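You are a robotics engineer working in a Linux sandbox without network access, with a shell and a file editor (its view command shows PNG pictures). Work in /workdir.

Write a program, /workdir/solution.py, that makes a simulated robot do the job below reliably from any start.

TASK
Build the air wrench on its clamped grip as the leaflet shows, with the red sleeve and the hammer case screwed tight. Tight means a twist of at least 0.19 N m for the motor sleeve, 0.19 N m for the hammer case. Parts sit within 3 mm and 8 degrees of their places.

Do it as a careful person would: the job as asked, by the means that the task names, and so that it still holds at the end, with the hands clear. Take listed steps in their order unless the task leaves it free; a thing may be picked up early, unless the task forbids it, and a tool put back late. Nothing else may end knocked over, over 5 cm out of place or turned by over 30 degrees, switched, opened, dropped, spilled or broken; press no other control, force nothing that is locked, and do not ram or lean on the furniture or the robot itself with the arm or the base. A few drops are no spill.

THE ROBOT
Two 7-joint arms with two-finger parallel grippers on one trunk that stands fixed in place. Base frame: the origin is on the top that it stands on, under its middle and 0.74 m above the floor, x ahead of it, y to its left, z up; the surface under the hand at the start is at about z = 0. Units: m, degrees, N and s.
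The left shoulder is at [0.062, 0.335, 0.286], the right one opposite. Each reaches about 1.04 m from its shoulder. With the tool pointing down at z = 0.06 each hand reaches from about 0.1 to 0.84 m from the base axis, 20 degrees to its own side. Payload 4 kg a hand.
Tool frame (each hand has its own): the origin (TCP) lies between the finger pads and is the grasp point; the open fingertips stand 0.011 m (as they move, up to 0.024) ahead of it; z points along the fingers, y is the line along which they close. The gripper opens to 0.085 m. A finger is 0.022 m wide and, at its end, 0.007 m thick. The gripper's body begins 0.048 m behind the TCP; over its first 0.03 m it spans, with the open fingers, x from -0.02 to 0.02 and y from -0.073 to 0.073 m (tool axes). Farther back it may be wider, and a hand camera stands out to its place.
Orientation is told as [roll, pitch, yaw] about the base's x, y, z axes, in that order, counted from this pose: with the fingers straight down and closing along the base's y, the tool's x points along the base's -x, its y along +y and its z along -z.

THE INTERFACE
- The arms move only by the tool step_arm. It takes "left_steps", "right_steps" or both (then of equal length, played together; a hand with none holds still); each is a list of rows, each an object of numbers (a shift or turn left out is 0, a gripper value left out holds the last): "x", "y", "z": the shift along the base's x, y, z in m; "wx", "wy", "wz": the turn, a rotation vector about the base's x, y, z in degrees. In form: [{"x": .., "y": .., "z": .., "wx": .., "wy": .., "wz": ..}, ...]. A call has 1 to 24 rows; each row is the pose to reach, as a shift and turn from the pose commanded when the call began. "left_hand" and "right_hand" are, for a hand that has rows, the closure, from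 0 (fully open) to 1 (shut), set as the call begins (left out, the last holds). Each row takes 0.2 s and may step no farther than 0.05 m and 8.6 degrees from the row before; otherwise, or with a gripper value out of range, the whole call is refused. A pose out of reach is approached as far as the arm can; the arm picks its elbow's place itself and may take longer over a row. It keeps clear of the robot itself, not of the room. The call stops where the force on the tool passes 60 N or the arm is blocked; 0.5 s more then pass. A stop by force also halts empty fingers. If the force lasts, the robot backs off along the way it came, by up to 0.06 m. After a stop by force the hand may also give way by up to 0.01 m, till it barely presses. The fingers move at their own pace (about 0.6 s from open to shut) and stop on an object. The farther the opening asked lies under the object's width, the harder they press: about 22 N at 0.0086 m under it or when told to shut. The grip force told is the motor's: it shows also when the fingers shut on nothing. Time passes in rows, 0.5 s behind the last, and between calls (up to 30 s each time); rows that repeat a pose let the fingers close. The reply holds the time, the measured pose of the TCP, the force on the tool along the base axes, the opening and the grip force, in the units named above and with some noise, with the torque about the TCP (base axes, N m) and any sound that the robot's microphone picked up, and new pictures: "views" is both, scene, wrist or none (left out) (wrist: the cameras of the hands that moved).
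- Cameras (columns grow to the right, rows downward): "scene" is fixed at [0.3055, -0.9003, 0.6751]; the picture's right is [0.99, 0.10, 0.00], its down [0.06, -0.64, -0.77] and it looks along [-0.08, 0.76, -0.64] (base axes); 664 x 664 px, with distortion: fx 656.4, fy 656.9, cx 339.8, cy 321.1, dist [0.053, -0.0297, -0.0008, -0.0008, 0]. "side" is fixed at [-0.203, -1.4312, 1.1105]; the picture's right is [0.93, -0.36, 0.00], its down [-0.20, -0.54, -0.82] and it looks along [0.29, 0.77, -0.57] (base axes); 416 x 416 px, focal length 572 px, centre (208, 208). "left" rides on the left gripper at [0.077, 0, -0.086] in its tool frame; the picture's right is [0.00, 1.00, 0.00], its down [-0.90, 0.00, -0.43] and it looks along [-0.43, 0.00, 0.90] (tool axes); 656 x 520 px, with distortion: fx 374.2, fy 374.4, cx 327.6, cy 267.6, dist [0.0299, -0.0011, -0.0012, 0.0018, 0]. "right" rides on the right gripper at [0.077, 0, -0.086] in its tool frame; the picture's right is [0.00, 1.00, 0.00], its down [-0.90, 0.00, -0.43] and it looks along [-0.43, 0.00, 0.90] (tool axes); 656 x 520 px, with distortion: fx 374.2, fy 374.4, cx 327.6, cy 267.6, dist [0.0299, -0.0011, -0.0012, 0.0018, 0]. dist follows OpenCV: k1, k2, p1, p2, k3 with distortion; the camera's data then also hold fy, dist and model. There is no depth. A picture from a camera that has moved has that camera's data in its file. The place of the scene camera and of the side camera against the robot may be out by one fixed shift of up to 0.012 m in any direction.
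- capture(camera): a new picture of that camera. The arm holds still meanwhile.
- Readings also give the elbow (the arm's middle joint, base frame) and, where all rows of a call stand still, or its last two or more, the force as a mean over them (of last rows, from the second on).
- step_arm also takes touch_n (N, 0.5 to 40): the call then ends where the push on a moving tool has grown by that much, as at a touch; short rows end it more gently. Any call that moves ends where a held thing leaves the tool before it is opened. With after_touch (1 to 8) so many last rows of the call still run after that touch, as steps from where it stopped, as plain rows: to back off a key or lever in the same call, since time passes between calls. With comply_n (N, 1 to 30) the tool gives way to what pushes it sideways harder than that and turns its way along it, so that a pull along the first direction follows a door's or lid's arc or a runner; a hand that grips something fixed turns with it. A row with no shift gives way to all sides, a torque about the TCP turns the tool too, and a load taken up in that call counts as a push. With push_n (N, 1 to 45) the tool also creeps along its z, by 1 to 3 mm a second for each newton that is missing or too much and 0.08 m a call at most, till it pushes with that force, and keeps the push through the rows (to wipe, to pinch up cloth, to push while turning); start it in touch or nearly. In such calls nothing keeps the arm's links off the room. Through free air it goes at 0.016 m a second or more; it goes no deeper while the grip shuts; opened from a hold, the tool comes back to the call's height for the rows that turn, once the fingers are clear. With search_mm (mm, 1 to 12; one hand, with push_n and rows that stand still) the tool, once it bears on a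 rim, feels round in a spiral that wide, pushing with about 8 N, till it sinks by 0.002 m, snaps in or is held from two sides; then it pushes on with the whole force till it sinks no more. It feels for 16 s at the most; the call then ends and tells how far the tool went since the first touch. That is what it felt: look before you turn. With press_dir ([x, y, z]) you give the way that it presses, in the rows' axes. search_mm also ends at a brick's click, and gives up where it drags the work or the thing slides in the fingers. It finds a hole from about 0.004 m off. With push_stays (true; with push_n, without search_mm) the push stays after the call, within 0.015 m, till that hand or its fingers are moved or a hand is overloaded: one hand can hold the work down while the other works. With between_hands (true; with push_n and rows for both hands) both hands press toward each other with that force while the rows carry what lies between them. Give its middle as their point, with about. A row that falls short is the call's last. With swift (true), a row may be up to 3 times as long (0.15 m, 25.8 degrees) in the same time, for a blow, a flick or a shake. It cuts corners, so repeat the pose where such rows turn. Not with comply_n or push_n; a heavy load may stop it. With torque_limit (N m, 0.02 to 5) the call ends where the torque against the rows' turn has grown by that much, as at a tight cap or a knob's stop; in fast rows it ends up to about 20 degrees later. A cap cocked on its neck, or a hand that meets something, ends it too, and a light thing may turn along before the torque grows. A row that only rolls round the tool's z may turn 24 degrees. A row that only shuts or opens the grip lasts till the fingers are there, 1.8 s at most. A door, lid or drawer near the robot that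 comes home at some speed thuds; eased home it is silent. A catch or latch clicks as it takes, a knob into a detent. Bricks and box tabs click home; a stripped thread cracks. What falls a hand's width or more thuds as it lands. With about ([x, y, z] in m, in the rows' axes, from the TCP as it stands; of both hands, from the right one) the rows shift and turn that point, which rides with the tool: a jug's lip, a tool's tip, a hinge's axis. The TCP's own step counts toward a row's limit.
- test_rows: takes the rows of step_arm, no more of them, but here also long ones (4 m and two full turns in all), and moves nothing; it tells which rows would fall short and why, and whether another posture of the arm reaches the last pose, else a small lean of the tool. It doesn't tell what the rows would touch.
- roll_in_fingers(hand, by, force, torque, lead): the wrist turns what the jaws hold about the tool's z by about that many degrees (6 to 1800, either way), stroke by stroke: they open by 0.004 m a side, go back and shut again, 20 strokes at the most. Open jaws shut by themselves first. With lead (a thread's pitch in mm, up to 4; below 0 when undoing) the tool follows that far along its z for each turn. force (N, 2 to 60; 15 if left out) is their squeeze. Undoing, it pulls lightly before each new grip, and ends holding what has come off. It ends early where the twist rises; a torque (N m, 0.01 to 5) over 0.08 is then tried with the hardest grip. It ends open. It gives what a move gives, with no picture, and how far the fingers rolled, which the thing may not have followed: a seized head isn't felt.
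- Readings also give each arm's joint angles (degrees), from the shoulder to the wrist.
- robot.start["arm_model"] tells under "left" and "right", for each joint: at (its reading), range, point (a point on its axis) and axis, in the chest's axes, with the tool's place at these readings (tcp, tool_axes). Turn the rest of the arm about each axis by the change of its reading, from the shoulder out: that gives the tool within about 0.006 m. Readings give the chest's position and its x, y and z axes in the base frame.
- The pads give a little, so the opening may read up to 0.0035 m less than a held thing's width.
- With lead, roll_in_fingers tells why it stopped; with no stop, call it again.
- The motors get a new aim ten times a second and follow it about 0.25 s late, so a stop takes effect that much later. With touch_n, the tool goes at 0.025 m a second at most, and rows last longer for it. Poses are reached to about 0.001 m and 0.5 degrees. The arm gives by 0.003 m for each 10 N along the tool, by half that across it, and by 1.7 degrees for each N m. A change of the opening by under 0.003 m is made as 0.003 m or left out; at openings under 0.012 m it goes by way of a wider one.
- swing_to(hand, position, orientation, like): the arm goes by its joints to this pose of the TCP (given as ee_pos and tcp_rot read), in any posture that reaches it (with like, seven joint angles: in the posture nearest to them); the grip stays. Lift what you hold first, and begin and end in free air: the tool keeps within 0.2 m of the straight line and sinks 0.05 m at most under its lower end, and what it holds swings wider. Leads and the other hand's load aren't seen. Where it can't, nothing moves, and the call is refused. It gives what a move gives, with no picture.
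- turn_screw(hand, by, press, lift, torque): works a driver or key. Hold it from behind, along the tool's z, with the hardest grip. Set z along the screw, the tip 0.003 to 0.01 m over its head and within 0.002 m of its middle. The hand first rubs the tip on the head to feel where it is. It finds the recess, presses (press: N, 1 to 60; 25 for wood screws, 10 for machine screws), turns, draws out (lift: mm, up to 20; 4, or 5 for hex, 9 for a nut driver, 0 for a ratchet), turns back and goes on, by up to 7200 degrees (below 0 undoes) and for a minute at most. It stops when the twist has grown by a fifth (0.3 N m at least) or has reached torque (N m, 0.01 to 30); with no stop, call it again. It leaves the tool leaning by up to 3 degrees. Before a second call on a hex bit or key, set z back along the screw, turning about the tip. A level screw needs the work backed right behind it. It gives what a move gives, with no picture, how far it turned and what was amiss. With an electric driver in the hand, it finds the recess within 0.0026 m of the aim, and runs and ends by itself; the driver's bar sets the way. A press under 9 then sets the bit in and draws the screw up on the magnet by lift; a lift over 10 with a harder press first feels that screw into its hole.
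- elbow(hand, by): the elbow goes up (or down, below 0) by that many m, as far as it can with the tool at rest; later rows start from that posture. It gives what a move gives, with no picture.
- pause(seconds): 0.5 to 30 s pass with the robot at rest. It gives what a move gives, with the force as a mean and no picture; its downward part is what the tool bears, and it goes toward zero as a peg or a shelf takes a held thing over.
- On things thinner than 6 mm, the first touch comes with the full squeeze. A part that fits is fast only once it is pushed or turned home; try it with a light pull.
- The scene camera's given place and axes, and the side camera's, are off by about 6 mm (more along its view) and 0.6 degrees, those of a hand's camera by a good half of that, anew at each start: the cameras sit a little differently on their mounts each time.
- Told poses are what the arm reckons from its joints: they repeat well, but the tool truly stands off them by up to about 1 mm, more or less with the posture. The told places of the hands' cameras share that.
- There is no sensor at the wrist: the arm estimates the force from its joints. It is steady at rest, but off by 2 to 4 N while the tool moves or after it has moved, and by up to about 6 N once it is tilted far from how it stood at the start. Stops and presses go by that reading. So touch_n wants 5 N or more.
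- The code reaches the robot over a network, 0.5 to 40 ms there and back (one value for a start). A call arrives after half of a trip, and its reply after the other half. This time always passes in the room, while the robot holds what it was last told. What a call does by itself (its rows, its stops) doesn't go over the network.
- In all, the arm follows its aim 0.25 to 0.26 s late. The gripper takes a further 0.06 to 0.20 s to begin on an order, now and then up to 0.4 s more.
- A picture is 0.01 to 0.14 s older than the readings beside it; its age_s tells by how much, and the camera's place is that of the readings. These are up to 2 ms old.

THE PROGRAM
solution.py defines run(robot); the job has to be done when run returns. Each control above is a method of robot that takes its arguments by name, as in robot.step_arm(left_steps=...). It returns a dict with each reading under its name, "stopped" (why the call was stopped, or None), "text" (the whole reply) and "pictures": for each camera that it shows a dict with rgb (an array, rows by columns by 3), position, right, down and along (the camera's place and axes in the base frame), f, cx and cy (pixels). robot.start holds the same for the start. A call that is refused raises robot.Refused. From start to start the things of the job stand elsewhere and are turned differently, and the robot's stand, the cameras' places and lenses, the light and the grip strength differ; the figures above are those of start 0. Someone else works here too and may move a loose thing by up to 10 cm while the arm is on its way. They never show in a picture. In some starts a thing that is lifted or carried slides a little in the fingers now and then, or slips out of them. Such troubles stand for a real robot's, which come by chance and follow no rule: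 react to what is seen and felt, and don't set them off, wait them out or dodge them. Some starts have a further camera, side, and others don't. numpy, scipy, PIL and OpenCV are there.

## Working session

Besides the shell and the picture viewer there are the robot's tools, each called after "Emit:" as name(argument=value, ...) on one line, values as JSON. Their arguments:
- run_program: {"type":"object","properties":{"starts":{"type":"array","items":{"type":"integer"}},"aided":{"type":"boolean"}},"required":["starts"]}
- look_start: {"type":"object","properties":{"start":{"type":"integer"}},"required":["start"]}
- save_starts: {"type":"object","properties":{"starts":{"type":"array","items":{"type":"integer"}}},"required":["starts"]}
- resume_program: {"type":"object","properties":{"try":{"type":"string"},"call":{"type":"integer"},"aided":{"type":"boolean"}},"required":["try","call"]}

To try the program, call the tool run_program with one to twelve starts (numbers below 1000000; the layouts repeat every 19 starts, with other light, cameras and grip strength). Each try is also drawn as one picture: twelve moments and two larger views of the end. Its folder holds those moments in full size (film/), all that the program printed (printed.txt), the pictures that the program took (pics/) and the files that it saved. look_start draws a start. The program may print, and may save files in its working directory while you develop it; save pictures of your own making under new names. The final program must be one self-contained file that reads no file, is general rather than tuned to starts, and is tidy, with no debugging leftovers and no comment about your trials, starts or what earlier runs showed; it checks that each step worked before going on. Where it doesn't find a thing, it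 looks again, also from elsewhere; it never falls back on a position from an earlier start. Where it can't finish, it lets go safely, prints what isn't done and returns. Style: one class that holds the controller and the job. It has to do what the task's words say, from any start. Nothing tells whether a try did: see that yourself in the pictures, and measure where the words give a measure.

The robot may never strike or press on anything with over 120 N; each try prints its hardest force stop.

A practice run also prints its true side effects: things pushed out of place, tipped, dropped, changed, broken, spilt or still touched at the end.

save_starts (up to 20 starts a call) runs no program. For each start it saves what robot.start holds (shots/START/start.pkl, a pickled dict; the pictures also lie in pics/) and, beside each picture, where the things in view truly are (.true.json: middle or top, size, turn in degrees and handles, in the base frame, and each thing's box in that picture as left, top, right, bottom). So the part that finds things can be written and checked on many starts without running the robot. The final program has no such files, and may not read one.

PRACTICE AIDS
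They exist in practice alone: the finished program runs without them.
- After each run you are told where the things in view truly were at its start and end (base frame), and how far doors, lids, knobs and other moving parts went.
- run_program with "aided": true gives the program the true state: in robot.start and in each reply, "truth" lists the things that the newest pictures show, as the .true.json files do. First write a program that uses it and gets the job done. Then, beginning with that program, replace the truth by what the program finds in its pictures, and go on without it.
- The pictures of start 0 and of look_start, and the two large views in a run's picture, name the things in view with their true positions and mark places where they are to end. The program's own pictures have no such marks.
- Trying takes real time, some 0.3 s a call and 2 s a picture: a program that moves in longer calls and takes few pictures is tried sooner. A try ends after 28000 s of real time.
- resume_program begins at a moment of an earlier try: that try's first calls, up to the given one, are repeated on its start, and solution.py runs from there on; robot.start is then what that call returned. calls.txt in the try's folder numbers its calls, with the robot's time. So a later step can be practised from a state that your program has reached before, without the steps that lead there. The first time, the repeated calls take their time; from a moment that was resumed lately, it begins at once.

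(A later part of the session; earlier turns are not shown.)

```bash
cd /workdir; cat src/30_vision.py src/32_find.py
```

```text
    # -------------------------------------------------------------- pictures

    def make_view(self, picture, hand, tool, width, balls=()):
        """A picture with its lens, the hand's pose, and a mask of what the robot doesn't cover."""
        view = record(hand=hand, tool=tool, width=width, edges=None, labels=None,
                      soft=cv2.GaussianBlur(np.ascontiguousarray(picture["rgb"]), (0, 0), 0.6),
                      focal=np.array([picture["f"], picture.get("fy", picture["f"])]),
                      centre=np.array([picture["cx"], picture["cy"]]),
                      dist=np.array(picture.get("dist", np.zeros(5))))
        view.free = np.ones(view.soft.shape[:2], np.uint8)
        for hull in finger_hulls(width):
            self.blank(view, view.free, apply(tool, hull))
        view.free = cv2.erode(view.free, np.ones((7, 7), np.uint8), borderValue=0)
        view.clear = view.free.copy()
        sphere = unit(np.array(list(product((-1, 0, 1), repeat=3))))
        camera = self.camera(view)
        for ball in balls:
            if (ball[:3] - camera[:3, 3]) @ camera[:3, 2] > 2 * ball[3]:
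                self.blank(view, view.clear, ball[:3] + 1.1 * ball[3] * sphere)
        return view

    def blank(self, view, mask, points):
        outline = self.project(view, points).clip(-3000, 3000).astype(np.int32)
        cv2.fillConvexPoly(mask, cv2.convexHull(outline), 0)

    @staticmethod
    def told_camera(picture):
        u, _, vt = np.linalg.svd(np.c_[picture["right"], picture["down"], picture["along"]])
        return frame(picture["position"], u @ vt)

    def camera(self, view):
        return view.tool @ self.mount[view.hand]

    def project(self, view, points):
        seen = apply(inv(self.camera(view)), points)
        depth = np.maximum(seen[..., 2], 1e-3)
        x, y = seen[..., 0] / depth, seen[..., 1] / depth
        k1, k2, p1, p2, k3 = view.dist
        r = np.minimum(x * x + y * y, 3)
        gain = 1 + r * (k1 + r * (k2 + r * k3))
        return np.stack([x * gain + 2 * p1 * x * y + p2 * (r + 2 * x * x),
                         y * gain + p1 * (r + 2 * y * y) + 2 * p2 * x * y], -1) * view.focal + view.centre

    def in_sight(self, view, points, screens):
        """Which points none of these bodies hides from the camera."""
        eye, seen = self.camera(view)[:3, 3], np.ones(len(points), bool)
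        for body, T in screens:
            seen &= ~hidden(body.tubes, apply(inv(T), points), apply(inv(T), eye))
        return seen

    def outline(self, view, body, T, screens=()):
        """The edges of a body that a view shows: points, pixels and normals in the picture."""
        eye = apply(inv(T), self.camera(view)[:3, 3])
        samples = np.vstack([body.edges] + [flanks(side, eye) for side in body.sides])
        samples = samples[~hidden(body.tubes, samples[:, :3], eye)]
        points = apply(T, samples[:, :3])
        uv = self.project(view, points)
        tangent = self.project(view, points + 1e-4 * samples[:, 3:] @ T[:3, :3].T) - uv
        keep = norm(tangent, axis=1) > (0.25 * np.median(norm(tangent, axis=1)) if len(uv) else 0)
        if len(uv) and body not in PADS:
            keep &= sample(view.clear, uv[None], cv2.INTER_NEAREST)[0] > 0
        keep &= self.in_sight(view, points, screens)
        return points[keep], uv[keep], unit(tangent[keep])[:, ::-1] * [1, -1]

    @staticmethod
    def find_edges(view, uv, normal, reach):
        """Offset (pixels) along each normal to the nearest clear edge, and how clear it is."""
        steps = np.arange(-reach - 1, reach + 1.01, 0.5)
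        across = uv[:, None] + steps[None, :, None] * normal[:, None]
        aside = (normal[:, ::-1] * [1, -1])[:, None]
        profile = sum(sample(view.soft, across + k * aside).astype(np.float32) for k in (-1, 0, 1)) / 3
        slope = norm(profile[:, 2:] - profile[:, :-2], axis=2)
        contrast = slope / (profile[:, 1:-1].mean(2) + 25)
        steps = steps[1:-1]
        peak = (slope[:, 1:-1] >= slope[:, 2:]) & (slope[:, 1:-1] > slope[:, :-2])
        merit = peak * np.sqrt(contrast[:, 1:-1]) * np.exp(-(steps[1:-1] / reach) ** 2)
        row, best = np.arange(len(uv)), merit.argmax(1) + 1
        a, b, c = (slope[row, best + k] for k in (-1, 0, 1))
        found = merit.max(1) > 0
        offset = steps[best] + 0.25 * (a - c) / np.minimum(a - 2 * b + c, -1e-6)
        return offset * found, np.clip(contrast[row, best] / 0.1 - 0.15, 0, 1) * found

    @staticmethod
    def edge_maps(view):
        """Edge strength in eight directions, less the local clutter."""
        if view.edges is None:
            dx, dy = (cv2.Sobel(view.soft, cv2.CV_32F, *order, scale=0.125) for order in ((1, 0), (0, 1)))
            level = view.soft.mean(2, dtype=np.float32) + 25
            maps = []
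            for a in np.arange(8) * np.pi / 8:
                c, s = math.cos(a), math.sin(a)
                net = (norm(dx * c + dy * s, axis=2) - 0.8 * norm(dy * c - dx * s, axis=2)) / level
                strength = cv2.GaussianBlur(np.sqrt(np.clip(net / 0.16 - 0.08, 0, 1)), (0, 0), 0.7)
                maps.append(((strength - 0.7 * cv2.blur(strength, (13, 13))) * 127).astype(np.int8))
            view.edges = np.array(maps)
        return view.edges

    def edge_votes(self, view, uv, normal):
        """Summed edge strength for an outline at many trial places (uv: trials x points x 2)."""
        maps = self.edge_maps(view)
        way = np.round(np.arctan2(normal[:, 1], normal[:, 0]) / np.pi * 8).astype(int) % 8
        column = np.round(uv[..., 0]).astype(int).clip(0, maps.shape[2] - 1)
        row = np.round(uv[..., 1]).astype(int).clip(0, maps.shape[1] - 1)
        return maps[way, row, column].sum(-1) / 127

    def find_pads(self, hand, views):
        """Shifts a camera's mount till the light faces of both pads stand where all of its views show them."""
        level = np.mean([np.log(view.soft.mean(2, dtype=np.float32) + 5) for view in views], 0)
        view, told, shifts, trials = views[0], self.told[hand], pixel_shifts(45), []
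        depth = apply(inv(told), PADS[0].light)[:, 2].mean()
        for ahead in np.arange(-14, 15) * MM:
            self.mount[hand], votes = told @ frame(Z * ahead), 0
            for pad in PADS:
                light, dark = (sample(level, self.project(view, apply(view.tool, spots)) + shifts)
                               for spots in (pad.light, pad.dark))
                votes += cv2.dilate((light.mean(1) - dark.mean(1) - light.std(1)).reshape(91, 91), np.ones((3, 3)))
            trials.append((votes.max(), *(shifts[votes.argmax(), 0] / view.focal * (ahead - depth)), ahead))
        self.mount[hand] = told @ frame(max(trials)[1:])

    def edge_rows(self, view, body, T, reach, screens=(), span=0):
        """Linearised edge offsets by a twist of the body (base axes) and of the camera's mount."""
        points, uv, normal = self.outline(view, body, T, screens)
        if len(uv) < 4:
            return np.zeros((0, 6)), np.zeros((0, 6)), np.zeros(0), np.zeros(0)
        shifts = pixel_shifts(span)
        shift = shifts[self.edge_votes(view, uv + shifts, normal).argmax() if span else 0, 0]
        offset, weight = self.find_edges(view, uv + shift, normal, reach)
        camera = self.camera(view)
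        seen = apply(inv(camera), points)
        gain = normal * view.focal / seen[:, 2:]
        gain = np.c_[gain, -(gain * seen[:, :2]).sum(1) / seen[:, 2]]
        world = gain @ camera[:3, :3].T
        by_body = np.c_[world, np.cross(points - T[:3, 3], world) * np.pi / 180]
        by_mount = -np.c_[gain, np.cross(seen, gain) * np.pi / 180]
        return by_body, by_mount, offset + normal @ shift, weight

    def fit_mount(self, hand, views, grip):
        """Fits the camera's mount to its own finger pads and to the grip seen at several rolls."""
        spread = np.r_[0.01, 0.01, 0.003, 0.2, 0.2, 5, [0.004] * 3, [0.5] * 3, [0.0001] * 3 * len(views)]
        state = np.zeros(len(spread))
        rounds = [(reach, 0, 0.0) for reach in (3, 3, 2, 2)]
        rounds += [(reach, span, 0.2) for reach, span in ((3, 22), (3, 5), (3, 0), (2, 0), (2, 0),
                                                          (1.5, 0), (1.5, 0), (1.5, 0))]
        for reach, span, trust in rounds:
            blocks = []
            for k, view in enumerate(views):
                for pad in PADS:
                    _, by_mount, offset, weight = self.edge_rows(view, pad, view.tool, reach)
                    J = np.zeros((len(offset), len(state)))
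                    J[:, 6:12] = by_mount
                    blocks.append((J, offset, weight))
                if trust:
                    own = slice(12 + 3 * k, 15 + 3 * k)
                    by_body, by_mount, offset, weight = self.edge_rows(
                        view, GRIP, shifted(grip, (state * spread)[own]), reach, span=span)
                    J = np.zeros((len(offset), len(state)))
                    J[:, :6], J[:, 6:12], J[:, own] = by_body, by_mount, by_body[:, :3]
                    blocks.append((J, offset, weight * trust))
            J, offset, weight = (np.concatenate(column) for column in zip(*blocks))
            step = robust_step(J * spread, offset, weight, state, 0.3 * reach + 0.5 * span)
            state += step
            grip = twisted(grip, (step * spread)[:6])
            self.mount[hand] = self.mount[hand] @ twisted(np.eye(4), (step * spread)[6:12])
        return grip, np.median(abs(offset[weight > 0.05]))

    def fit(self, body, T, views, spread, reaches=(3, 2, 2, 1.5, 1.5), axes=np.eye(3), screens=()):
        """Moves a body till its edges lie on those of the pictures; spread bounds the six freedoms."""
        basis = np.kron(np.eye(2), axes) * spread
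        state = np.zeros(6)
        for reach in reaches:
            rows = [self.edge_rows(view, body, T, reach, screens) for view in views]
            J, _, offset, weight = (np.concatenate(column) for column in zip(*rows))
            step = robust_step(J @ basis, offset, weight, state, 0.3 * reach)
            state += step
            T = twisted(T, basis @ step)
        match = weight * np.exp(-(offset - J @ basis @ step) ** 2)
        return T, match.sum() / (len(match) + 3)

    def align(self, body, T, views, span, pitch, screens=()):
        """Tries the body on a grid of level shifts; the best place and its score."""
        steps = np.arange(-round(span / pitch), round(span / pitch) + 1) * pitch
        shifts = np.stack(np.meshgrid(steps, steps, 0), -1).reshape(-1, 3)
        votes, count = np.zeros(len(shifts)), 10
        for view in views:
            points, uv, normal = self.outline(view, body, T, screens)
            if len(uv):
                middle = points.mean(0)
                moved = self.project(view, middle + shifts) - self.project(view, middle)
                votes += self.edge_votes(view, uv + moved[:, None], normal)
                count += len(uv)
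        return shifted(T, shifts[votes.argmax()]), votes.max() / count

    def score(self, body, T, views, screens=()):
        """How well the pictures' edges bear out a body at this pose."""
        return self.align(body, T, views, 0, 1, screens)[1]

    # ------------------------------------------------------- finding things

    @staticmethod
    def labels(view):
        """The material of each pixel, judged against the bench's own colour in this picture."""
        if view.labels is None:
            level = np.log(view.soft.astype(np.float32) + 4)
            colour = level[..., ::2] - level[..., 1:2]
            some = colour[::4, ::4][view.clear[::4, ::4] > 0]
            green = -some.sum(1)
            bench = np.median(some[green >= np.percentile(green, 75)], 0)
            for _ in range(5):
                distance = norm(some - bench, axis=1)
                bench = np.median(some[distance <= max(0.08, distance.min())], 0)
            red, blue = (colour - bench).transpose(2, 0, 1)
            view.labels = np.argmin([(red - a) ** 2 + (blue - b) ** 2 for a, b in MATERIALS.values()],
                                    0).astype(np.uint8)
        return view.labels

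    def material(self, view, names):
        return np.array([name in names for name in MATERIALS], np.uint8)[self.labels(view)]

    def from_above(self, view, images, z):
        """Pictures laid onto the map of the bench, as if all they show were at this height."""
        rows, columns = ((np.arange(n // 8) * 8 + 3.5) * CELL for n in MAP_SHAPE)
        grid = np.stack(np.broadcast_arrays(rows[:, None] + MAP_ORIGIN[0], columns + MAP_ORIGIN[1], z), -1)
        uv = cv2.resize(self.project(view, grid).clip(-2000, 2000).astype(np.float32), MAP_SHAPE[::-1])
        return [sample(image.astype(np.float32), uv) for image in images]

    def coverage(self, views, names, z):
        """On the map: the share of the views that show these materials there, and how many views."""
        shown, seen = sum(
            np.array(self.from_above(view, [self.material(view, names) & view.clear, view.clear], z))
            * (0.2 if view.hand == self.dazzled and "bench" not in names else 1) for view in views)
        return shown / (seen + 0.1), seen

    @staticmethod
    def stencils(sort, way):
        """For each heading: weights on the map's cells, for the part's patch and against its border."""
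        reach = math.ceil((norm(apply(way.T, sort.skin)[:, :2], axis=1).max() + 0.008) / CELL)
        radius = np.hypot(*np.mgrid[-reach:reach + 1, -reach:reach + 1]) * CELL / MM
        if way.ring:
            outer, inner = way.ring
            patch = (radius <= outer) & (radius >= inner)
            border = (radius > outer + 2) & (radius < outer + 7) | (radius < inner - 3)
            yield 0, patch / patch.sum() - 0.8 * border / border.sum()
            return
        for heading in range(0, 360, 15):
            patch = np.zeros(radius.shape, np.uint8)
            cells = np.round(apply(spin(heading) @ way.T, sort.skin * [0.85, 0.85, 1]) / CELL).astype(int)
            patch[cells[:, 0] + reach, cells[:, 1] + reach] = 1
            border = grown(patch, 0.008) - grown(patch, 0.002)
            yield heading, patch / patch.sum() - 0.6 * border / border.sum()

    def patches(self, views, sort, way, floor, allowed, count):
        """Poses on a floor at which a part's coloured patch stands out, the likeliest first."""
        if not allowed.any():
            return []
        share = self.coverage(views, way.material.split(), floor + way.level)[0].astype(np.float32)
        merit, headings = np.zeros(MAP_SHAPE, np.float32), np.zeros(MAP_SHAPE)
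        for heading, stencil in self.stencils(sort, way):
            match = cv2.filter2D(share, -1, stencil) * allowed
            headings[match > merit] = heading
            merit = np.maximum(merit, match)
        found = []
        while len(found) < count and merit.max() > 0.2:
            cell = np.unravel_index(merit.argmax(), merit.shape)
            spot = frame([*(MAP_ORIGIN + np.array(cell) * CELL), floor])
            found.append(loose_part(sort, spot @ spin(headings[cell]) @ way.T, merit=merit[cell]))
            cv2.circle(merit, (int(cell[1]), int(cell[0])), len(stencil) // 2, 0, -1)
        return found

    def views_of(self, views, point):
        """The three nearest views that show a point."""
        showing = [view for view in views
                   if sample(view.clear, self.project(view, point)[None, None], cv2.INTER_NEAREST)[0, 0]]
        return sorted(showing, key=lambda view: norm(self.camera(view)[:3, 3] - point))[:3]

    def in_rack(self, part):
        return part.sort is VANE and part.T[2, 2] > 0.98 and part.T[2, 3] < 0.01 and self.wood[cells_of(part.T[:3, 3])]

    def across_rack(self, point):
        """The heading of the slots of the rack at a point: square to its length."""
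        racks = cv2.connectedComponents(self.wood)[1]
        cells = np.argwhere(racks == racks[cells_of(point)])
        return bearing_of(np.linalg.eigh(np.cov(cells.T))[1][:, 0])

    def screens_for(self, part):
        """What may hide a part: the work, and the rack that a vane stands in."""
        screens = self.stack("left")
        if self.in_rack(part):
            screens.append((record(tubes=[tube(100, -10, RACK / MM)]), frame([*part.T[:2, 3], 0])))
        return screens

    def settle(self, part, views, span, turns, loose=False):
        """Fits a part's place, heading and roll, and if loose its height and lean; the pose and its score."""
        sort, screens = part.sort, self.screens_for(part)
        trials = [self.align(sort, turned(part.T, turn(Z, degrees), middle_of(part)), views, span,
                             max(span / 12, 0.4 * MM), screens) for degrees in turns]
        T = max(trials, key=lambda trial: trial[1])[0]
        rolls = bool(sort.period and sort.rolls and abs(T[2, 2]) < 0.3)
        if rolls:
            trials = [self.align(sort, T @ spin(degrees), views, 0.0012, 0.0004, screens)
                      for degrees in wrap(np.arange(30) * sort.period / 30, sort.period)]
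            T = max(trials, key=lambda trial: trial[1])[0]
        spread = [0.003, 0.003, 0.002 * loose, 5 * (loose or rolls), 5 * loose, 5 * (len(turns) > 1)]
        T, _ = self.fit(sort, T, views, spread, axes=turn(Z, bearing_of(T[:3, 2])), screens=screens)
        return T, self.score(sort, T, views, screens)

    @staticmethod
    def turns_for(part, within, either_end=False):
        """The turns about the vertical to try for a part whose heading is known within so many degrees."""
        if not upright(part):
            turns = np.arange(0, 360, 4 if part.sort.height > 0.035 else 9)
            return turns[abs(wrap(turns, 180 if either_end else 360)) <= within]
        turns = np.unique(np.arange(-9, 9) * part.sort.period / 18)
        return turns[abs(turns) <= within]

    def floors(self, sort, way, everywhere):
        """The levels on which a part may rest, each with its area of the map."""
        grip = self.grip["left"]
        work = relief(np.vstack([apply(T, body.skin) for body, T in self.stack("left")]))
        floors = [(self.bench, (self.room == 0) & (work == 0))]
        if way in sort.leanings:
            floors = [(self.bench, (self.room < 0.03) & (work < 0.02))]
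        if sort is VANE and way.ring:
            floors.insert(0, (self.bench + 0.003, self.wood))
        if not everywhere:
            return floors[:1]
        top = np.percentile(work[around(grip[:3, 3], 0.02) > 0], 60)
        return floors + [(self.bench + RACK, grown(self.wood, 0.004)), (top, around(grip[:3, 3], 0.025)),
                         (self.bench + 0.007, (work > 0) & (work < 0.009))]

    def candidates(self, sort, ways, within, views, area, count, everywhere):
        """Parts of a sort as they may rest in an area, each fitted and scored."""
        found = []
        for way in ways:
            loose, span = way in sort.leanings, 0.006 + 0.1 * sort.height * (not way.ring)
            for floor, allowed in self.floors(sort, way, everywhere):
                for part in self.patches(views, sort, way, floor, area * allowed, count):
                    showing = self.views_of(views, middle_of(part))
                    if len(showing) > everywhere:
                        turns = self.turns_for(part, 90 if way.ring else within, either_end=True)
                        if self.in_rack(part):
                            part.T, turns = part.T @ spin(self.across_rack(part.T[:3, 3])), [0]
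                        part.T, score = self.settle(part, showing, span, turns, loose)
                        part.score = score - 0.05 * loose
                        found.append(part)
        return found

    def find_grip(self, views):
        """The grip's pose, from its blue plate and then from its edges."""
        blue = (self.coverage(views, ["blue"], 0.007)[0] > 0.5).astype(np.uint8)
        best = (None, 0.12)
        for blob in cv2.findContours(grown(blue, 0.006), cv2.RETR_EXTERNAL, cv2.CHAIN_APPROX_SIMPLE)[0]:
            box = cv2.boxPoints(cv2.minAreaRect(blob))[:, ::-1] * CELL + MAP_ORIGIN
            short, long = sorted((box[1] - box[0], box[2] - box[1]), key=norm)
            if norm(short) > 0.07 and 0.13 < norm(long) < 0.3:
                for end, degrees in product((0, 180), range(-6, 7)):
                    T = frame([*box.mean(0), 0.001]) @ spin(bearing_of(long) + end) @ frame([-0.052, 0, 0])
                    trial = self.align(GRIP, T @ spin(degrees), self.views_of(views, T[:3, 3]), 0.02, 0.001)
                    best = max(best, trial, key=lambda pair: pair[1])
        return best[0]

    def map_room(self, views):
        """Heights of all that isn't a part of the job: racks, walls, and bulky or unseen things."""
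        share, seen = self.coverage(views, ["bench"], 0.005)
        taken = share * seen < 0.5
        taken[grown(relief(apply(self.grip["left"], GRIP.skin)) > 0, 0.012) > 0] = False
        for points in map(points_of, self.parts):
            taken[grown(relief(points) > 0, 0.012 + 0.25 * points[:, 2].max()) > 0] = False
        wood = opened(self.coverage(views, ["wood"], RACK)[0] > 0.5, 0.002)
        self.wood = opened(1 - opened(1 - wood, 0.014), 0.012)
        for part in self.parts:
            if part.sort is BRONZE:
                self.wood[around(middle_of(part), 0.029) > 0] = 0
        self.wood = opened(self.wood, 0.01)
        large = grown(opened(taken, 0.05), 0.03) & taken
        stocked = grown(opened(self.wood, 0.036), 0.004)
        wall = opened(self.coverage(views, ["wall"], 0.0)[0] > 0.5, 0.012) & (large | stocked)
        far = MAP_ORIGIN[0] + CELL * np.arange(MAP_SHAPE[0])[:, None] > 0.45
        behind_foot = cv2.dilate(np.cumsum(large * far, 0, np.float32), np.ones((1, 31), np.uint8))
        slope = 0.03 + 1.8 * CELL * np.maximum(cv2.distanceTransform(large, cv2.DIST_L2, 3), behind_foot)
        self.room = np.max([0.012 * (opened(taken, 0.002) & grown(self.wood, 0.02)), RACK * self.wood,
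                            0.08 * grown(stocked, 0.01), large * np.minimum(slope, 0.3), wall]
                           + [around(ball, ball[3]) * (ball[2] + ball[3]) for ball in STAND], 0).astype(np.float32)

    def wanted(self):
        """The sorts that are still to be built in and whose place isn't known."""
        sorts = [step.sort for step in self.steps if not step.done]
        for part in self.parts + [self.held] * bool(self.held):
            if part.sort in sorts:
                sorts.remove(part.sort)
        return sorts

    def admit(self, found, least):
        """Adds those candidates to the parts that are wanted, well borne out, and not in another's place."""
        for part in sorted(found, key=lambda part: -part.score - 0.3 * part.merit):
            refuted = sum(phantom.sort is part.sort and norm(middle_of(phantom) - middle_of(part)) < 0.004
                          and abs(phantom.T[:3, 2] @ part.T[:3, 2]) > 0.98 for phantom in self.phantoms) > 1
            if (part.sort in self.wanted() and part.score > least and part.merit > 0.3 and not refuted
                    and not any(overlap(part, other) for other in self.parts)):
                self.parts.append(part)
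                if self.trail is not None: self.log("  FOUND", part.sort.name, part.score, part.merit, middle_of(part) / MM, math.degrees(math.acos(np.clip(part.T[2, 2], -1, 1))))  #D

    def find_parts(self, views, area, tumbled=False):
        """Looks for the wanted sorts in an area: as they usually rest, or in every way if they may have tumbled."""
        area = area * (grown(self.room, 0.004) < 0.03)
        for sort in KINDS:
            found = []
            rounds = [(sort.usual, 12, 0.26), (sort.usual, 90, 0.19)]
            if tumbled:
                rounds = [(sort.ways, 90, 0.33), (sort.leanings, 20 if sort.height > 2 * sort.radius else 90, 0.22)]
            for ways, within, least in rounds:
                if sort in self.wanted():
                    free = area * (relief(np.vstack([np.zeros((1, 3)), *map(points_of, self.parts)])) == 0)
                    spare = 1 if sort.radius > 0.015 or tumbled else 4
                    found += self.candidates(sort, ways, within, views, free, self.wanted().count(sort) + spare, tumbled)
                    self.admit(found, least)
```

```bash
cd /workdir; cat src/40_plan.py
```

```text
    # ------------------------------------------------------------- planning

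    def stack(self, hand, without=None):
        """The grip and what is built on it, as this hand sees their places."""
        grip = self.grip[hand]
        built = [step for step in self.steps if step.done and step is not without]
        return [(GRIP, grip)] + [(step.sort, grip @ step.seat) for step in built]

    def heights(self, without=None, work=None):
        """The map of heights, without one part; work stands in for the grip and what is built on it."""
        if work is None:
            work = self.stack("left") if self.grip else []
        points = [points_of(part) for part in self.parts if part is not without]
        return np.maximum(self.room, relief(np.vstack([np.zeros((1, 3))] + points + [apply(T, b.skin) for b, T in work])))

    @staticmethod
    def obstacles(heights, floor=0.0):
        """The heights over a floor, with growing margins (mm) around them."""
        heights = heights * (heights > floor + 0.003)
        maps = {margin: grown(heights, margin * MM) for margin in (0, 2, 5, 10, 18)}
        return record(maps=maps, coarse=cv2.dilate(maps[18], np.ones((41, 41), np.uint8)), floor=floor)

    @staticmethod
    def leaning(degrees):
        """The cost of a tool that leans so far."""
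        return np.where(degrees < 56, degrees / 15 + (degrees / 55) ** 4, np.inf)

    def crowding(self, tools, fingers, obstacles):
        """How far each pose leans and how little room it leaves, coming from above; infinite where there is none."""
        lean = np.degrees(np.arccos(np.clip(-tools[:, 2, 2], -1, 1)))
        skew = abs(tools[:, 2, 1])
        cost = np.where(skew < 0.52, self.leaning(lean) - 0.8 * tools[:, 2, 0] + 8 * skew, np.inf)
        for points, penalties in ((fingers, {0: np.inf, 2: 3, 5: 1.5, 10: 0.4}), (HAND_SKIN, {5: np.inf, 10: 2, 18: 0.7})):
            live = np.flatnonzero(np.isfinite(cost))
            placed = apply(tools[live], points)
            cells = cells_of(placed)
            for margin, penalty in penalties.items():
                under = obstacles.maps[margin][cells]
                least = np.where((under > 0) | (points is HAND_SKIN), under + 0.6 * margin * MM, obstacles.floor - 0.001)
                cost[live[(placed[..., 2] < least).any(1)]] += penalty
        return cost

    def strain(self, hand, tools, cost, obstacles, beside=None):
        """Adds how hard the arm reaches each pose, and one above it; infinite where it can't.

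        The other hand stands at the pose beside, or else at rest.
        """
        idle = other_than(hand)
        idle = self.links(idle, self.postures(idle, (self.rest[idle] if beside is None else beside)[None])[0])[0]
        cost = cost.copy()
        for height in (0.1, 0):
            live = np.isfinite(cost)
            if live.any():
                joints, spare = self.postures(hand, shifted(tools[live], Z * height))
                links = self.links(hand, joints)
                apart = norm(links[:, :, None] - idle, axis=3).min((1, 2))
                low = (links[:, :10, 2] - 0.05 < obstacles.coarse[cells_of(links[:, :10])]).any(1)
                effort = (abs(joints[:, 6]) / 600 + np.maximum(0, 25 - spare) / 25
                          + np.maximum(0, 25 - abs(joints[:, 5])) / 12 + np.maximum(0, 0.18 - apart) * 40)
                cost[live] += np.where((spare < 4) | (apart < 0.12) | low, np.inf, effort)
        return cost

    @staticmethod
    def way_out(tools):
        """The steepest direction in which the jaws come off a part."""
        return unit(Z - tools[..., :3, 1] * tools[..., 2:3, 1])

    def tools_for(self, part, T, grip, chosen, floor):
        """Tool poses for some grasps of a hold, with the fingertips over the floor; and which of them grip well."""
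        tip = fingertip(grip.width)
        tools = T @ frame(grip.centre, grip.R[chosen])
        along = np.clip(grip.grasps[chosen, 2] * MM + np.clip(tools[:, 2, 0] / 0.7, -1, 1) * 0.006, -0.0085, 0.0085)
        tools = tools @ frame(np.c_[along, 0 * along, 0 * along + grip.depth - tip])
        lowest = (tools[:, 2, 3] + tip * tools[:, 2, 2] - 0.011 * abs(tools[:, 2, 0])
                  - (grip.width / 2 + 0.014) * abs(tools[:, 2, 1]))
        out = self.way_out(tools)
        tools = shifted(tools, out * (np.maximum(0, floor + 0.0008 - lowest) / out[:, 2].clip(0.1))[:, None])
        centre = apply(inv(tools), apply(T, grip.centre)[None])[:, 0]
        bite = np.minimum(tip - centre[:, 2], 0.011 - abs(centre[:, 0]))
        body = np.vstack([finger_skin(grip.width + 0.006, grip.width)[::2], HAND_SKIN[HAND_SKIN[:, 2] > -0.065]])
        fouls = inside(part.sort.tubes, apply(inv(T) @ tools, body)).any(1)
        return tools, (bite > -0.0005) & ~fouls

    def picks(self, part, obstacles, holds, penalty):
        """The ways to take a part, the easiest first; penalty tells the extra cost of each pitch."""
        sort, found = part.sort, []
        poses = [part.T] + [end_for_end(sort, part.T)] * (sort.reversible and not part.sure)
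        for T, grip in product(poses, holds):
            extra = penalty(abs(grip.grasps[:, 1])) + abs(grip.grasps[:, 2]) / 6
            chosen = np.flatnonzero(np.isfinite(extra) & (T[2, :3] @ grip.R[..., 2].T < -0.54)
                                    & (abs(T[2, :3] @ grip.R[..., 1].T) < 0.52))
            if not len(chosen):
                continue
            tools, sound = self.tools_for(part, T, grip, chosen, points_of(part)[:, 2].min())
            openings = np.clip(grip.width + np.array([0.013, 0.008, 0.0045]), 0.013, 0.085)
            costs = np.array([self.crowding(tools, finger_skin(opening, grip.width), obstacles) + tightness
                              for opening, tightness in zip(openings, (0, 0.8, 2))])
            overhang = norm((apply(T, grip.centre) - middle_of(part))[:2]) / 0.008
            base = np.where(sound, costs.min(0) + extra[chosen] + overhang, np.inf)
            for hand in HANDS:
                cost = self.strain(hand, tools, base, obstacles) + self.reluctance(hand)
                for failed_hand, R in part.failures:
                    cost += 4 * (failed_hand == hand) * (np.einsum("nij,ij->n", tools[:, :3, :3], R) > 2.8)
                found += [record(hand=hand, T=inv(tools[k]) @ T, offset=inv(part.T) @ tools[k], hold=grip,
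                                 grasp=grip.grasps[chosen[k]], opening=openings[costs[:, k].argmin()],
                                 cost=cost[k], sure=part.sure, target=None) for k in np.flatnonzero(np.isfinite(cost))]
        return sorted(found, key=lambda pick: pick.cost)

    def best_seat(self, held, step, obstacles):
        """Of the turns in which a held part may go in, the easiest: its cost and the turn."""
        turns = spin(np.arange(0, 360, step.sort.period or 10))
        local = shifted(step.seat, Z * (step.free - step.seat[2, 3])) @ turns @ inv(held.T)
        across = np.degrees(np.arccos(np.clip(abs(local[:, 0, 1]), 0, 1)))
        fits = (across < step.across + 3) & (norm(local[:, :2, 3], axis=1) >= step.outside)
        tools = self.grip[held.hand] @ local
        width = held.hold.width
        cost = self.crowding(tools, finger_skin(width + 0.008, width), obstacles) + across / 30 * (step.across < 90)
        cost = self.strain(held.hand, tools, np.where(fits, cost, np.inf), obstacles)
        return cost.min(), turns[cost.argmin()]

    def direct_pick(self, part, step, scene):
        """The easiest pick from which the part can go straight in, if there is one."""
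        seats, best = {}, record(cost=np.inf)
        for pick in self.picks(part, scene.bench, step.sort.holds[:1],
                               lambda pitch: np.where(np.isin(pitch, step.pitches), 0, np.inf)):
            if pick.cost < best.cost and not (step.lead and pick.grasp[2]):
                key = pick.hand, pick.grasp[0] % (step.sort.period or 10), *pick.grasp[1:]
                if key not in seats:
                    seats[key] = self.best_seat(pick, step, scene.grip)[0]
                pick.cost += seats[key]
                best = min(best, pick, key=lambda option: option.cost)
        return best if np.isfinite(best.cost) else None

    def free_places(self, held, sort, way, obstacles):
        """Poses in which a held part can be set down on the open bench, the easiest first."""
        hand, width = held.hand, held.hold.width
        room = cv2.distanceTransform((obstacles.maps[0] == 0).astype(np.uint8), cv2.DIST_L2, 3) * CELL
        spots = np.mgrid[0.12:0.56:0.02, -0.46:0.47:0.02].reshape(2, -1).T
        room = room[cells_of(spots)] - norm(apply(way.T, sort.skin)[:, :2], axis=1).max()
        reach, to_work = (norm(spots - point[:2], axis=1) for point in (self.arm[hand].shoulder, self.grip[hand][:, 3]))
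        merit = (30 * np.minimum(room, 0.07) - 6 * np.maximum(abs(reach - 0.42), 0.08) - 3 * abs(to_work - 0.17)
                 - 10 * np.maximum(0, 0.24 - spots[:, 0]))
        merit[(room < 0.012) | (to_work < 0.11)] = -np.inf
        rolled = way.T @ spin(np.arange(0, 360, 360 if way.ring else 5 if sort.rolls else 90))
        skews = abs((rolled @ inv(held.T))[:, 2, 1])
        rolled = rolled[skews < skews.min() + 0.02]
        rolled = shifted(rolled, -np.outer(apply(rolled, sort.skin)[..., 2].min(1), Z))
        poses, merits = [], []
        while len(merits) < 8 and np.isfinite(merit.max()):
            spot = spots[merit.argmax()]
            poses.append(np.vstack([frame([*spot, self.bench]) @ spin(yaw) @ rolled for yaw in range(0, 360, 20)]))
            merits.append(np.full(len(poses[-1]), merit.max()))
            merit[norm(spots - spot, axis=1) < 0.07] = -np.inf
        if not poses:
            return []
        poses = np.vstack(poses)
        tools = poses @ inv(held.T)
        cost = self.crowding(tools, finger_skin(min(0.085, width + 0.008), width), obstacles) - np.concatenate(merits)
        cost = self.strain(hand, tools, cost, obstacles)
        return [loose_part(sort, poses[k], laid_out=True, sure=held.sure)
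                for k in np.argsort(cost) if np.isfinite(cost[k])]

    @staticmethod
    def stations(sort):
        """The ways in which a part is set down, from the nearest to its seat to the farthest."""
        return [min(ways, key=lambda way: way.tilt) for tilt in (0, 90, 180)
                for ways in [[way for way in sort.ways if abs(way.tilt - tilt) < 30]] if ways]

    def transfer(self, part, way, scene, sequel):
        """A pick that takes a part to rest in this way on the open bench, where its sequel is easiest."""
        tried = set()
        for pick in self.picks(part, scene.bench, part.sort.holds, lambda pitch: self.leaning(abs(pitch - way.tilt))):
            key = pick.hand, pick.hold.identity, pick.grasp[1]
            if len(tried) < 8 and key not in tried:
                tried.add(key)
                least = np.inf
                for rank, target in enumerate(self.free_places(pick, part.sort, way, scene.open)[:40:5]):
                    following = sequel(target) if least > 3 + 0.3 * rank else None
                    if following and following.cost + 0.3 * rank < least:
                        least, pick.target = following.cost + 0.3 * rank, target
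                if pick.target:
                    return pick
        return None

    def plan(self, part, step, scene, stops):
        """A pick after which the part goes in with so many stops on the bench; its target is the first stop."""
        if not stops:
            return self.direct_pick(part, step, scene)
        later = record(bench=scene.open, open=scene.open, grip=scene.grip)
        return self.transfer(part, self.stations(part.sort)[stops - 1], scene,
                             lambda target: self.plan(target, step, later, stops - 1))

    def scene_for(self, part):
        heights = self.heights(part)
        return record(bench=self.obstacles(heights, points_of(part)[:, 2].min()), open=self.obstacles(heights, self.bench),
                      grip=self.obstacles(self.heights(part, self.stack("left")[:1]) * self.off_axis()))

    def off_axis(self):
        """The map's cells that the work doesn't cover."""
        return 1 - around(self.grip["left"][:3, 3], 0.033)

    def best_plan(self, part, step):
        """The plan with the fewest stops, unless one more stop is much easier."""
        scene, best = self.scene_for(part), None
        for stops in range(len(self.stations(part.sort)) + 1):
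            if best and (best.cost < 9 + 3 * stops or part.laid_out and len(part.failures) < 2):
                break
            pick = self.plan(part, step, scene, stops)
            if pick:
                pick.cost += 3 * stops
                best = pick if not best or pick.cost < best.cost else best
        return best

    def clearing(self, part):
        """A pick that takes a part out of the way, if there is one."""
        scene = self.scene_for(part)
        picks = (self.transfer(part, way, scene, lambda _: record(cost=0)) for way in self.stations(part.sort))
        return next(filter(None, picks), None)
```

```bash
cd /workdir; sed -n 1,300p src/50_job.py
```

```text
    # ------------------------------------------------------- getting to know

    def survey(self):
        """Pictures of the whole bench, by one hand after the other."""
        views = []
        for hand in sorted(HANDS, key=lambda hand: abs(self.aim[hand][1, 3])):
            self.park(hand)
        for hand, (outer, inner) in (("left", (0.26, 0.03)), ("right", (-0.42, -0.2))):
            for x, y, pitch in ((0.51, outer, -20), (0.51, inner, -20), (0.34, inner, 0), (0.34, outer, 0)):
                self.travel(hand, self.station(x, y, pitch=pitch), 0.085 if self.width(hand) < 0.08 else None)
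                views.append(self.look(hand))
            self.find_pads(hand, views[-4:])
        return views

    def calibrate(self, hand, grip):
        """Looks at the grip from three rolls of the hand, to fit both its place and the camera's mount."""
        outward = bearing_of(grip[:3, 3] - self.arm[hand].shoulder) + 180
        views = []
        for roll in (-110, 0, 110):
            self.travel(hand, frame(grip[:3, 3] + [0, 0, 0.14], turn(Z, outward + roll) @ DOWN))
            views.append(self.look(hand))
        grip, residual = self.fit_mount(hand, views, grip)
        self.log("calibrated", hand, grip[:3, 3] / MM, rotvec(grip[:3, :3]), residual)  #D
        if residual > 0.48:
            raise InterruptedError(f"the {hand} camera can't make out the grip")
        self.grip[hand] = frame(grip[:3, 3]) @ spin(bearing_of(grip[:3, 0]))

    def stand_in(self, views):
        """Where one camera is too bright to tell colours, views of its side of the bench by the other."""
        glare = {hand: np.mean([view.soft.max(2) > 250 for view in views if view.hand == hand]) for hand in HANDS}
        worse = max(HANDS, key=glare.get)
        self.dazzled = worse if glare[worse] > 0.22 + glare[other_than(worse)] else None
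        self.log("glare", glare["left"], glare["right"])  #D
        sides = {"left": (0.05, 0.28), "right": (-0.18, -0.38), None: ()}
        return [view for y in sides[self.dazzled] for view in self.look_around(np.array([0.31, y, 0]))]

    def reluctance(self, hand):
        """The cost of calling on a hand that is at rest or sees badly."""
        return 0.3 * (hand in self.parked) + 3 * (hand == self.dazzled)

    def take_stock(self, views):
        self.parts = []
        self.map_room(views)
        self.room[self.room < 0.03] = 0
        self.find_parts(views, around(self.grip["left"][:3, 3], 0.62))
        self.map_room(views)
        places = [y for y in (0.5, 0.44, 0.38, 0.32) if (self.room * around([0.3, y], 0.17)).max() < 0.95]
        self.rest["left"] = self.station(0.4, max(places, default=0.26))
        self.parked.discard("left")
        self.log("stock", [sort.name for sort in self.wanted()])  #D

    def get_ready(self):
        views = self.survey()
        grip = self.find_grip(views)
        if grip is None:
            raise InterruptedError("the grip is not to be seen")
        self.grip = {hand: grip for hand in HANDS}
        self.take_stock(views)
        for hand in ("right", "left"):
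            self.calibrate(hand, grip)
        self.take_stock(views + self.stand_in(views))
        return True

    def viewpoints(self, spot, leans, distance):
        """Tool poses that point at a spot from all sides, their cost, and the obstacles that it is judged by."""
        yaws, leans = np.array(list(product(range(0, 360, 15), leans))).T
        tools = frame(spot, turn(Z, yaws) @ turn(Y, leans) @ DOWN) @ frame(-Z * distance)
        obstacles = self.obstacles(self.heights() + 0.02)
        return tools, self.crowding(tools, finger_skin(0.085, 0.085), obstacles), obstacles

    def look_around(self, spot):
        """Views of a spot from two or three sides."""
        tools, cost, obstacles = self.viewpoints(spot, (0, 15, 30, -15), 0.2 - min(0.08, spot[2]))
        costs = {hand: self.strain(hand, tools, cost, obstacles) + 2 * self.reluctance(hand) for hand in HANDS}
        hand = min(HANDS, key=lambda hand: np.sort(costs[hand])[:32].clip(None, 12).sum())
        cost, eyes, views = costs[hand], (tools @ self.mount[hand])[:, :3, 3], []
        while len(views) < 3 and np.isfinite(cost.min()):
            best = cost.argmin()
            cost[norm(eyes - eyes[best], axis=1) < 0.09] = np.inf
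            self.travel(hand, tools[best], 0.085 if self.width(hand) < 0.08 else None)
            views.append(self.look(hand))
        return views

    def seek(self, needed):
        """Looks for what is missing where it was last, and for a needed sort on all of the bench."""
        if self.trail is not None:
            self.traces.update({sort.name: self.trail for sort in self.wanted()})
        start = self.traces.get(needed.name, self.grip["left"][:3, 3]) if self.trail is None else self.trail
        spots = np.mgrid[0.14:0.7:0.17, -0.6:0.61:0.17, :1].reshape(3, -1).T
        spots = sorted(spots[self.room[cells_of(spots)] < 0.2], key=lambda spot: norm(spot - start))
        for spot in [start * [1, 1, 0]] + spots:
            self.log("SEEK", [sort.name for sort in self.wanted()], np.array(spot) / MM)  #D
            self.limit()  #D
            views = self.look_around(spot)
            if views:
                self.verify(views, spot)
                self.find_parts(views, around(spot, 0.19), tumbled=True)
            if any(part.sort is needed for part in self.parts):
                break
        self.trail = None

    def verify(self, views, spot):
        """Strikes off the parts near a spot that these views show not to be where they were."""
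        for part in [part for part in self.parts if norm(middle_of(part) - spot) < 0.15]:
            middle = middle_of(part)
            others = [(p.sort, p.T) for p in self.parts if p is not part] + self.stack("left")
            showing = [view for view in self.views_of(views, middle) if self.in_sight(view, middle[None], others)[0]]
            if len(showing) > 1 and self.settle(part, showing, 0.002, self.turns_for(part, 4))[1] < 0.15:
                self.log("  GONE", part.sort.name, middle / MM)  #D
                self.parts.remove(part)

    def strike_off(self, part, reason):
        """Gives up a part's known place, so that it is looked for anew."""
        self.parts = [other for other in self.parts if other is not part]
        self.phantoms.append(part)
        self.trail = middle_of(part)
        raise InterruptedError(f"the {part.sort.name} {reason}")

    # -------------------------------------------------------------- picking

    def refresh(self, hand, part):
        """Measures a part again from close by, more widely if it isn't quite there; how far it has rolled."""
        views, score, before = [self.look(hand)], 0.0, part.T
        for span, within, gain, least in ((0.004, 10, 0, 0.19), (0.016, 25, 0.08, 0.27), (0.003, 90, 0.015, 0.19)):
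            if score < 0.36 or within == 90 and upright(part) and part.sort.period:
                T, merit = self.settle(part, views, span, self.turns_for(part, within if upright(part) else within % 90))
                self.log("  seen" if within == 10 else "  wider", part.sort.name, merit, (T[:3, 3] - before[:3, 3]) / MM, rotvec(T[:3, :3] @ before[:3, :3].T))  #D
                if merit > max(score + gain, least):
                    part.T, score = T, merit
        if not score:
            self.strike_off(part, "is not where it was")
        return 0 if upright(part) else rotvec(before[:3, :3].T @ part.T[:3, :3])[2]

    def approach(self, part, pick):
        """Brings the open jaws round a part, as it is seen from close by; the tool's pose for the grasp."""
        hand, planned = pick.hand, part.T @ pick.offset
        out = self.way_out(planned)
        tips = apply(planned, finger_skin(pick.opening, pick.hold.width))
        above = (points_of(part) @ out).max() - (tips @ out).min() + 0.004
        grazes = tips[:, 2].min() < points_of(part)[:, 2].min() + 0.0015
        part.failures.append((hand, planned[:3, :3]))
        self.travel(hand, shifted(planned, out * above + Z * 0.022), pick.opening)
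        roll = self.refresh(hand, part)
        tool = part.T @ spin(-roll) @ pick.offset
        twist = max(norm(rotvec(tool[:3, :3] @ planned[:3, :3].T)), 0 if pick.target else abs(roll))
        if norm((tool - planned)[:3, 3]) > 0.007 or twist > 14:
            part.failures.pop()
            raise InterruptedError(f"the {part.sort.name} has moved")
        self.move(hand, shifted(tool, out * above), 0.01)
        self.trim(hand, shifted(tool, out * above), 0.0006)
        touched = self.nudge(hand, -out * (above - 0.003 * grazes), stride=0.005, touch_n=10)
        if grazes and not touched and self.nudge(hand, -out * 0.006, stride=0.001, touch_n=7):
            self.nudge(hand, out * 0.0005)
        self.log("  at", (self.pose(hand)[:3, 3] - tool[:3, 3]) / MM, grazes, touched)  #D
        if (self.pose(hand)[:3, 3] - tool[:3, 3]) @ out > 0.003:
            self.trail = middle_of(part)
            raise InterruptedError(f"the fingers met something at the {part.sort.name}")
        return tool

    def take(self, part, pick):
        """Grips a part and lifts it. A lying vane may turn out to be held by its faces, not its edges, or so round."""
        hand, sort, grip = pick.hand, part.sort, pick.hold
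        tool = self.approach(part, pick)
        T = inv(tool) @ part.T @ pick.offset @ pick.T
        self.nudge(hand, 0, opening=0)
        if pick.target:
            pick.target.T = pick.target.T @ inv(pick.T) @ T
            if sort is VANE and grip in sort.holds[:2] and (self.width(hand) < 0.007) != (grip.width < 0.007):
                grip, T, pick.target.T = sort.holds[grip is sort.holds[0]], T @ spin(90), pick.target.T @ spin(90)
        slack = inv(self.pose(hand)) @ tool
        T = frame(slack[:3, 3] * [1, 0, 1], turn(Y, rotvec(slack[:3, :3])[1])) @ T
        self.log("  shut", self.width(hand) / MM, slack[:3, 3] / MM, np.array(self.state[hand + "_ft_force"]))  #D
        if not -min(0.003, 0.7 * grip.width) < self.width(hand) - grip.width < 0.0025:
            self.strike_off(part, "is not between the fingers")
        self.parts.remove(part)
        self.held = record(hand=hand, sort=sort, T=T, hold=grip, sure=part.sure, pivot=apply(T, grip.centre))
        if self.nudge(hand, Z * 0.03, stride=0.005, touch_n=20):
            self.nudge(hand, Z * (tool[2, 3] - self.aim[hand][2, 3]))
            self.let_go()
            self.strike_off(part, "doesn't come up")
        self.drill()  #D

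    def limit(self):  #D
        if self.state["time"] > 4500: raise RuntimeError("dev time limit")  #D
  #D
    def drill(self):  #D
        import os, random  #D
        start, held = int(("0" + os.getcwd().split("_start")[-1]) if "_start" in os.getcwd() else 0), self.held  #D
        k = sum(s.done for s in self.steps); rng = random.Random(start * 100 + k); self.drilled = getattr(self, "drilled", set())  #D
        if 1000 <= start < 2000 and k not in self.drilled and rng.random() < 0.45:  #D
            self.drilled.add(k); hand = held.hand; self.held = None  #D
            self.nudge(hand, Z * rng.uniform(0.0, 0.07) + Z * 0.03 * (held.sort is VANE), stride=0.02)  #D
            a = rng.uniform(0, 6.28); by = np.array([math.cos(a), math.sin(a), 0.8]) * rng.uniform(0.005, 0.04)  #D
            self.log("DRILL", held.sort.name)  #D
            self.nudge(hand, by, stride=0.012, opening=max(0.013, held.hold.width + 0.006)); self.nudge(hand, 0, opening=0)  #D
            self.held = held; self.check_hold()  #D

    def let_go(self):
        held, self.held = self.held, None
        self.nudge(held.hand, 0, opening=max(0.013, held.hold.width + 0.008))

    def measure_held(self, views):
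        """Finds out whether the part has slid or pivoted in the fingers; how well the pictures bear that out.

        The first view is the holding hand's own, which alone tells only the larger changes, and none of a thin blade.
        """
        held, sort, alone = self.held, self.held.sort, len(views) == 1
        if alone and held.hold.width < 0.005:
            return 1.0
        tool = views[0].tool
        T, jaws, pivot = tool @ held.T, tool[:3, 1], apply(tool, held.pivot)
        along = T[:3, 2] if abs(T[:3, 2] @ jaws) < 0.5 else tool[:3, 2]
        along = unit(along - jaws * (along @ jaws))
        axes, roll = np.c_[np.cross(jaws, along), jaws, along], 2 * bool(sort.period)
        best = self.score(sort, self.fit(sort, T, views, [0.0004, 0.0002, 0.0004, 0.1, 0.7, roll], axes=axes)[0], views)
        least, spread = best + (0.05 if alone else -0.02), [0.0005 if alone else 0.0015, 0.0002, 0.0015, 0.1, 3, roll]
        first = best  #D
        near = product(np.outer((0, 2, 4, 7), unit(jaws * jaws[2] - Z)), (0, -5, 5, -10, 10, -16, 16))
        far = product(np.outer(range(-12, 13, 4), along), range(-36, 37, 6))
        for trials in (near, far):
            for slide, degrees in trials:
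                trial = shifted(turned(T, turn(jaws, degrees), pivot), slide * MM)
                trial = self.fit(sort, trial, views, spread, (3, 2, 1.5), axes)[0]
                score = self.score(sort, trial, views)
                merit = score - abs(degrees) * (0.002 if alone else 0.0005)
                if merit > least:
                    best, least, held.T = score, merit, inv(tool) @ trial
            if best > (0.17 if alone else 0.27):
                break
        self.log("  held", first, len(views))  #D
        if not np.allclose(tool @ held.T, T): self.log("  SLID", best, axes.T @ (apply(tool @ held.T @ inv(T), pivot) - pivot) / MM, axes.T @ rotvec((tool @ held.T)[:3, :3] @ T[:3, :3].T))  #D
        return best

    def set_down(self, target):
        """Lowers the held part till it rests on the bench, and lets it go."""
        hand = self.held.hand
        self.travel(hand, shifted(target.T @ inv(self.held.T), Z * 0.035))
        self.measure_held([self.look(hand)])
        tool = target.T @ inv(self.held.T)
        self.move(hand, shifted(tool, Z * 0.025), 0.01)
        if not self.nudge(hand, -Z * 0.018, stride=0.005, touch_n=9):
            self.nudge(hand, -Z * 0.018, stride=0.0015, touch_n=7)
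        self.log("  down", self.state["stopped"] is not None, (self.pose(hand)[:3, 3] - tool[:3, 3]) / MM, np.array(self.state[hand + "_ft_force"]))  #D
        self.let_go()
        self.parts.append(target)
        self.nudge(hand, Z * (points_of(target)[:, 2].max() + 0.005), stride=0.012)

    def put_away(self):
        """Sets what the hand holds down on the open bench."""
        held, obstacles = self.held, self.obstacles(self.heights(), self.bench)
        for way in self.stations(held.sort) + held.sort.leanings:
            for target in self.free_places(held, held.sort, way, obstacles)[:1]:
                self.set_down(target)
                return
        raise RuntimeError(f"there is no place for the {held.sort.name}")

    def choose(self, step):
        """The part to take next and how: one for this step, or else one that is in its way."""
        if self.trail is not None or not any(part.sort is step.sort for part in self.parts):
            self.seek(step.sort)
        parts = [part for part in self.parts if part.sort is step.sort]
        if not parts:
            raise RuntimeError(f"the {step.sort.name} is nowhere to be seen")
        options = [(part, pick) for part in parts for pick in [self.best_plan(part, step)] if pick]
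        if options:
            return min(options, key=lambda option: option[1].cost)
        middle = middle_of(parts[0])
        if any(phantom.sort is step.sort and norm(middle_of(phantom) - middle) < 0.01 for phantom in self.phantoms):
            places = np.array([middle, self.grip["left"][:3, 3]])[:, :2]
            nearness = [(norm(middle_of(part)[:2] - places, axis=1).min() - part.sort.radius, part)
                        for part in self.parts if part not in parts and not part.laid_out]
            for distance, part in sorted(nearness, key=lambda pair: pair[0])[:4]:
                pick = distance < 0.12 and self.clearing(part)
                if pick:
                    return part, pick
        self.strike_off(parts[0], "can't be reached")

    def make_room(self):
        """Moves off a part that the growing work would shut in; whether there is none left."""
        grip = self.grip["left"]
        for part in self.parts:
            if norm((middle_of(part) - grip[:3, 3])[:2]) < 0.1 + part.sort.radius and not part.laid_out:
                last = max(k for k, step in enumerate(self.steps) if step.sort is part.sort)
                work = [(GRIP, grip)] + [(step.sort, grip @ step.seat) for step in self.steps[:last]]
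                picks = self.picks(part, self.obstacles(self.heights(part, work), self.bench), part.sort.holds[:1], np.zeros_like)
                pick = (not picks or picks[0].cost > 3) and self.clearing(part)
                if pick:
                    self.carry_out(part, pick, None)
                    return False
        return True

    # ------------------------------------------------------------- building

    def level(self):
        """How high the held part stands in the grip's frame."""
        return (inv(self.grip[self.held.hand]) @ self.pose(self.held.hand) @ self.held.T)[2, 3]

    def sight(self, view, step):
        """Measures the part that the next one goes into; how far it stands from where it was taken to be."""
        host, hand = step.host, self.held.hand
```

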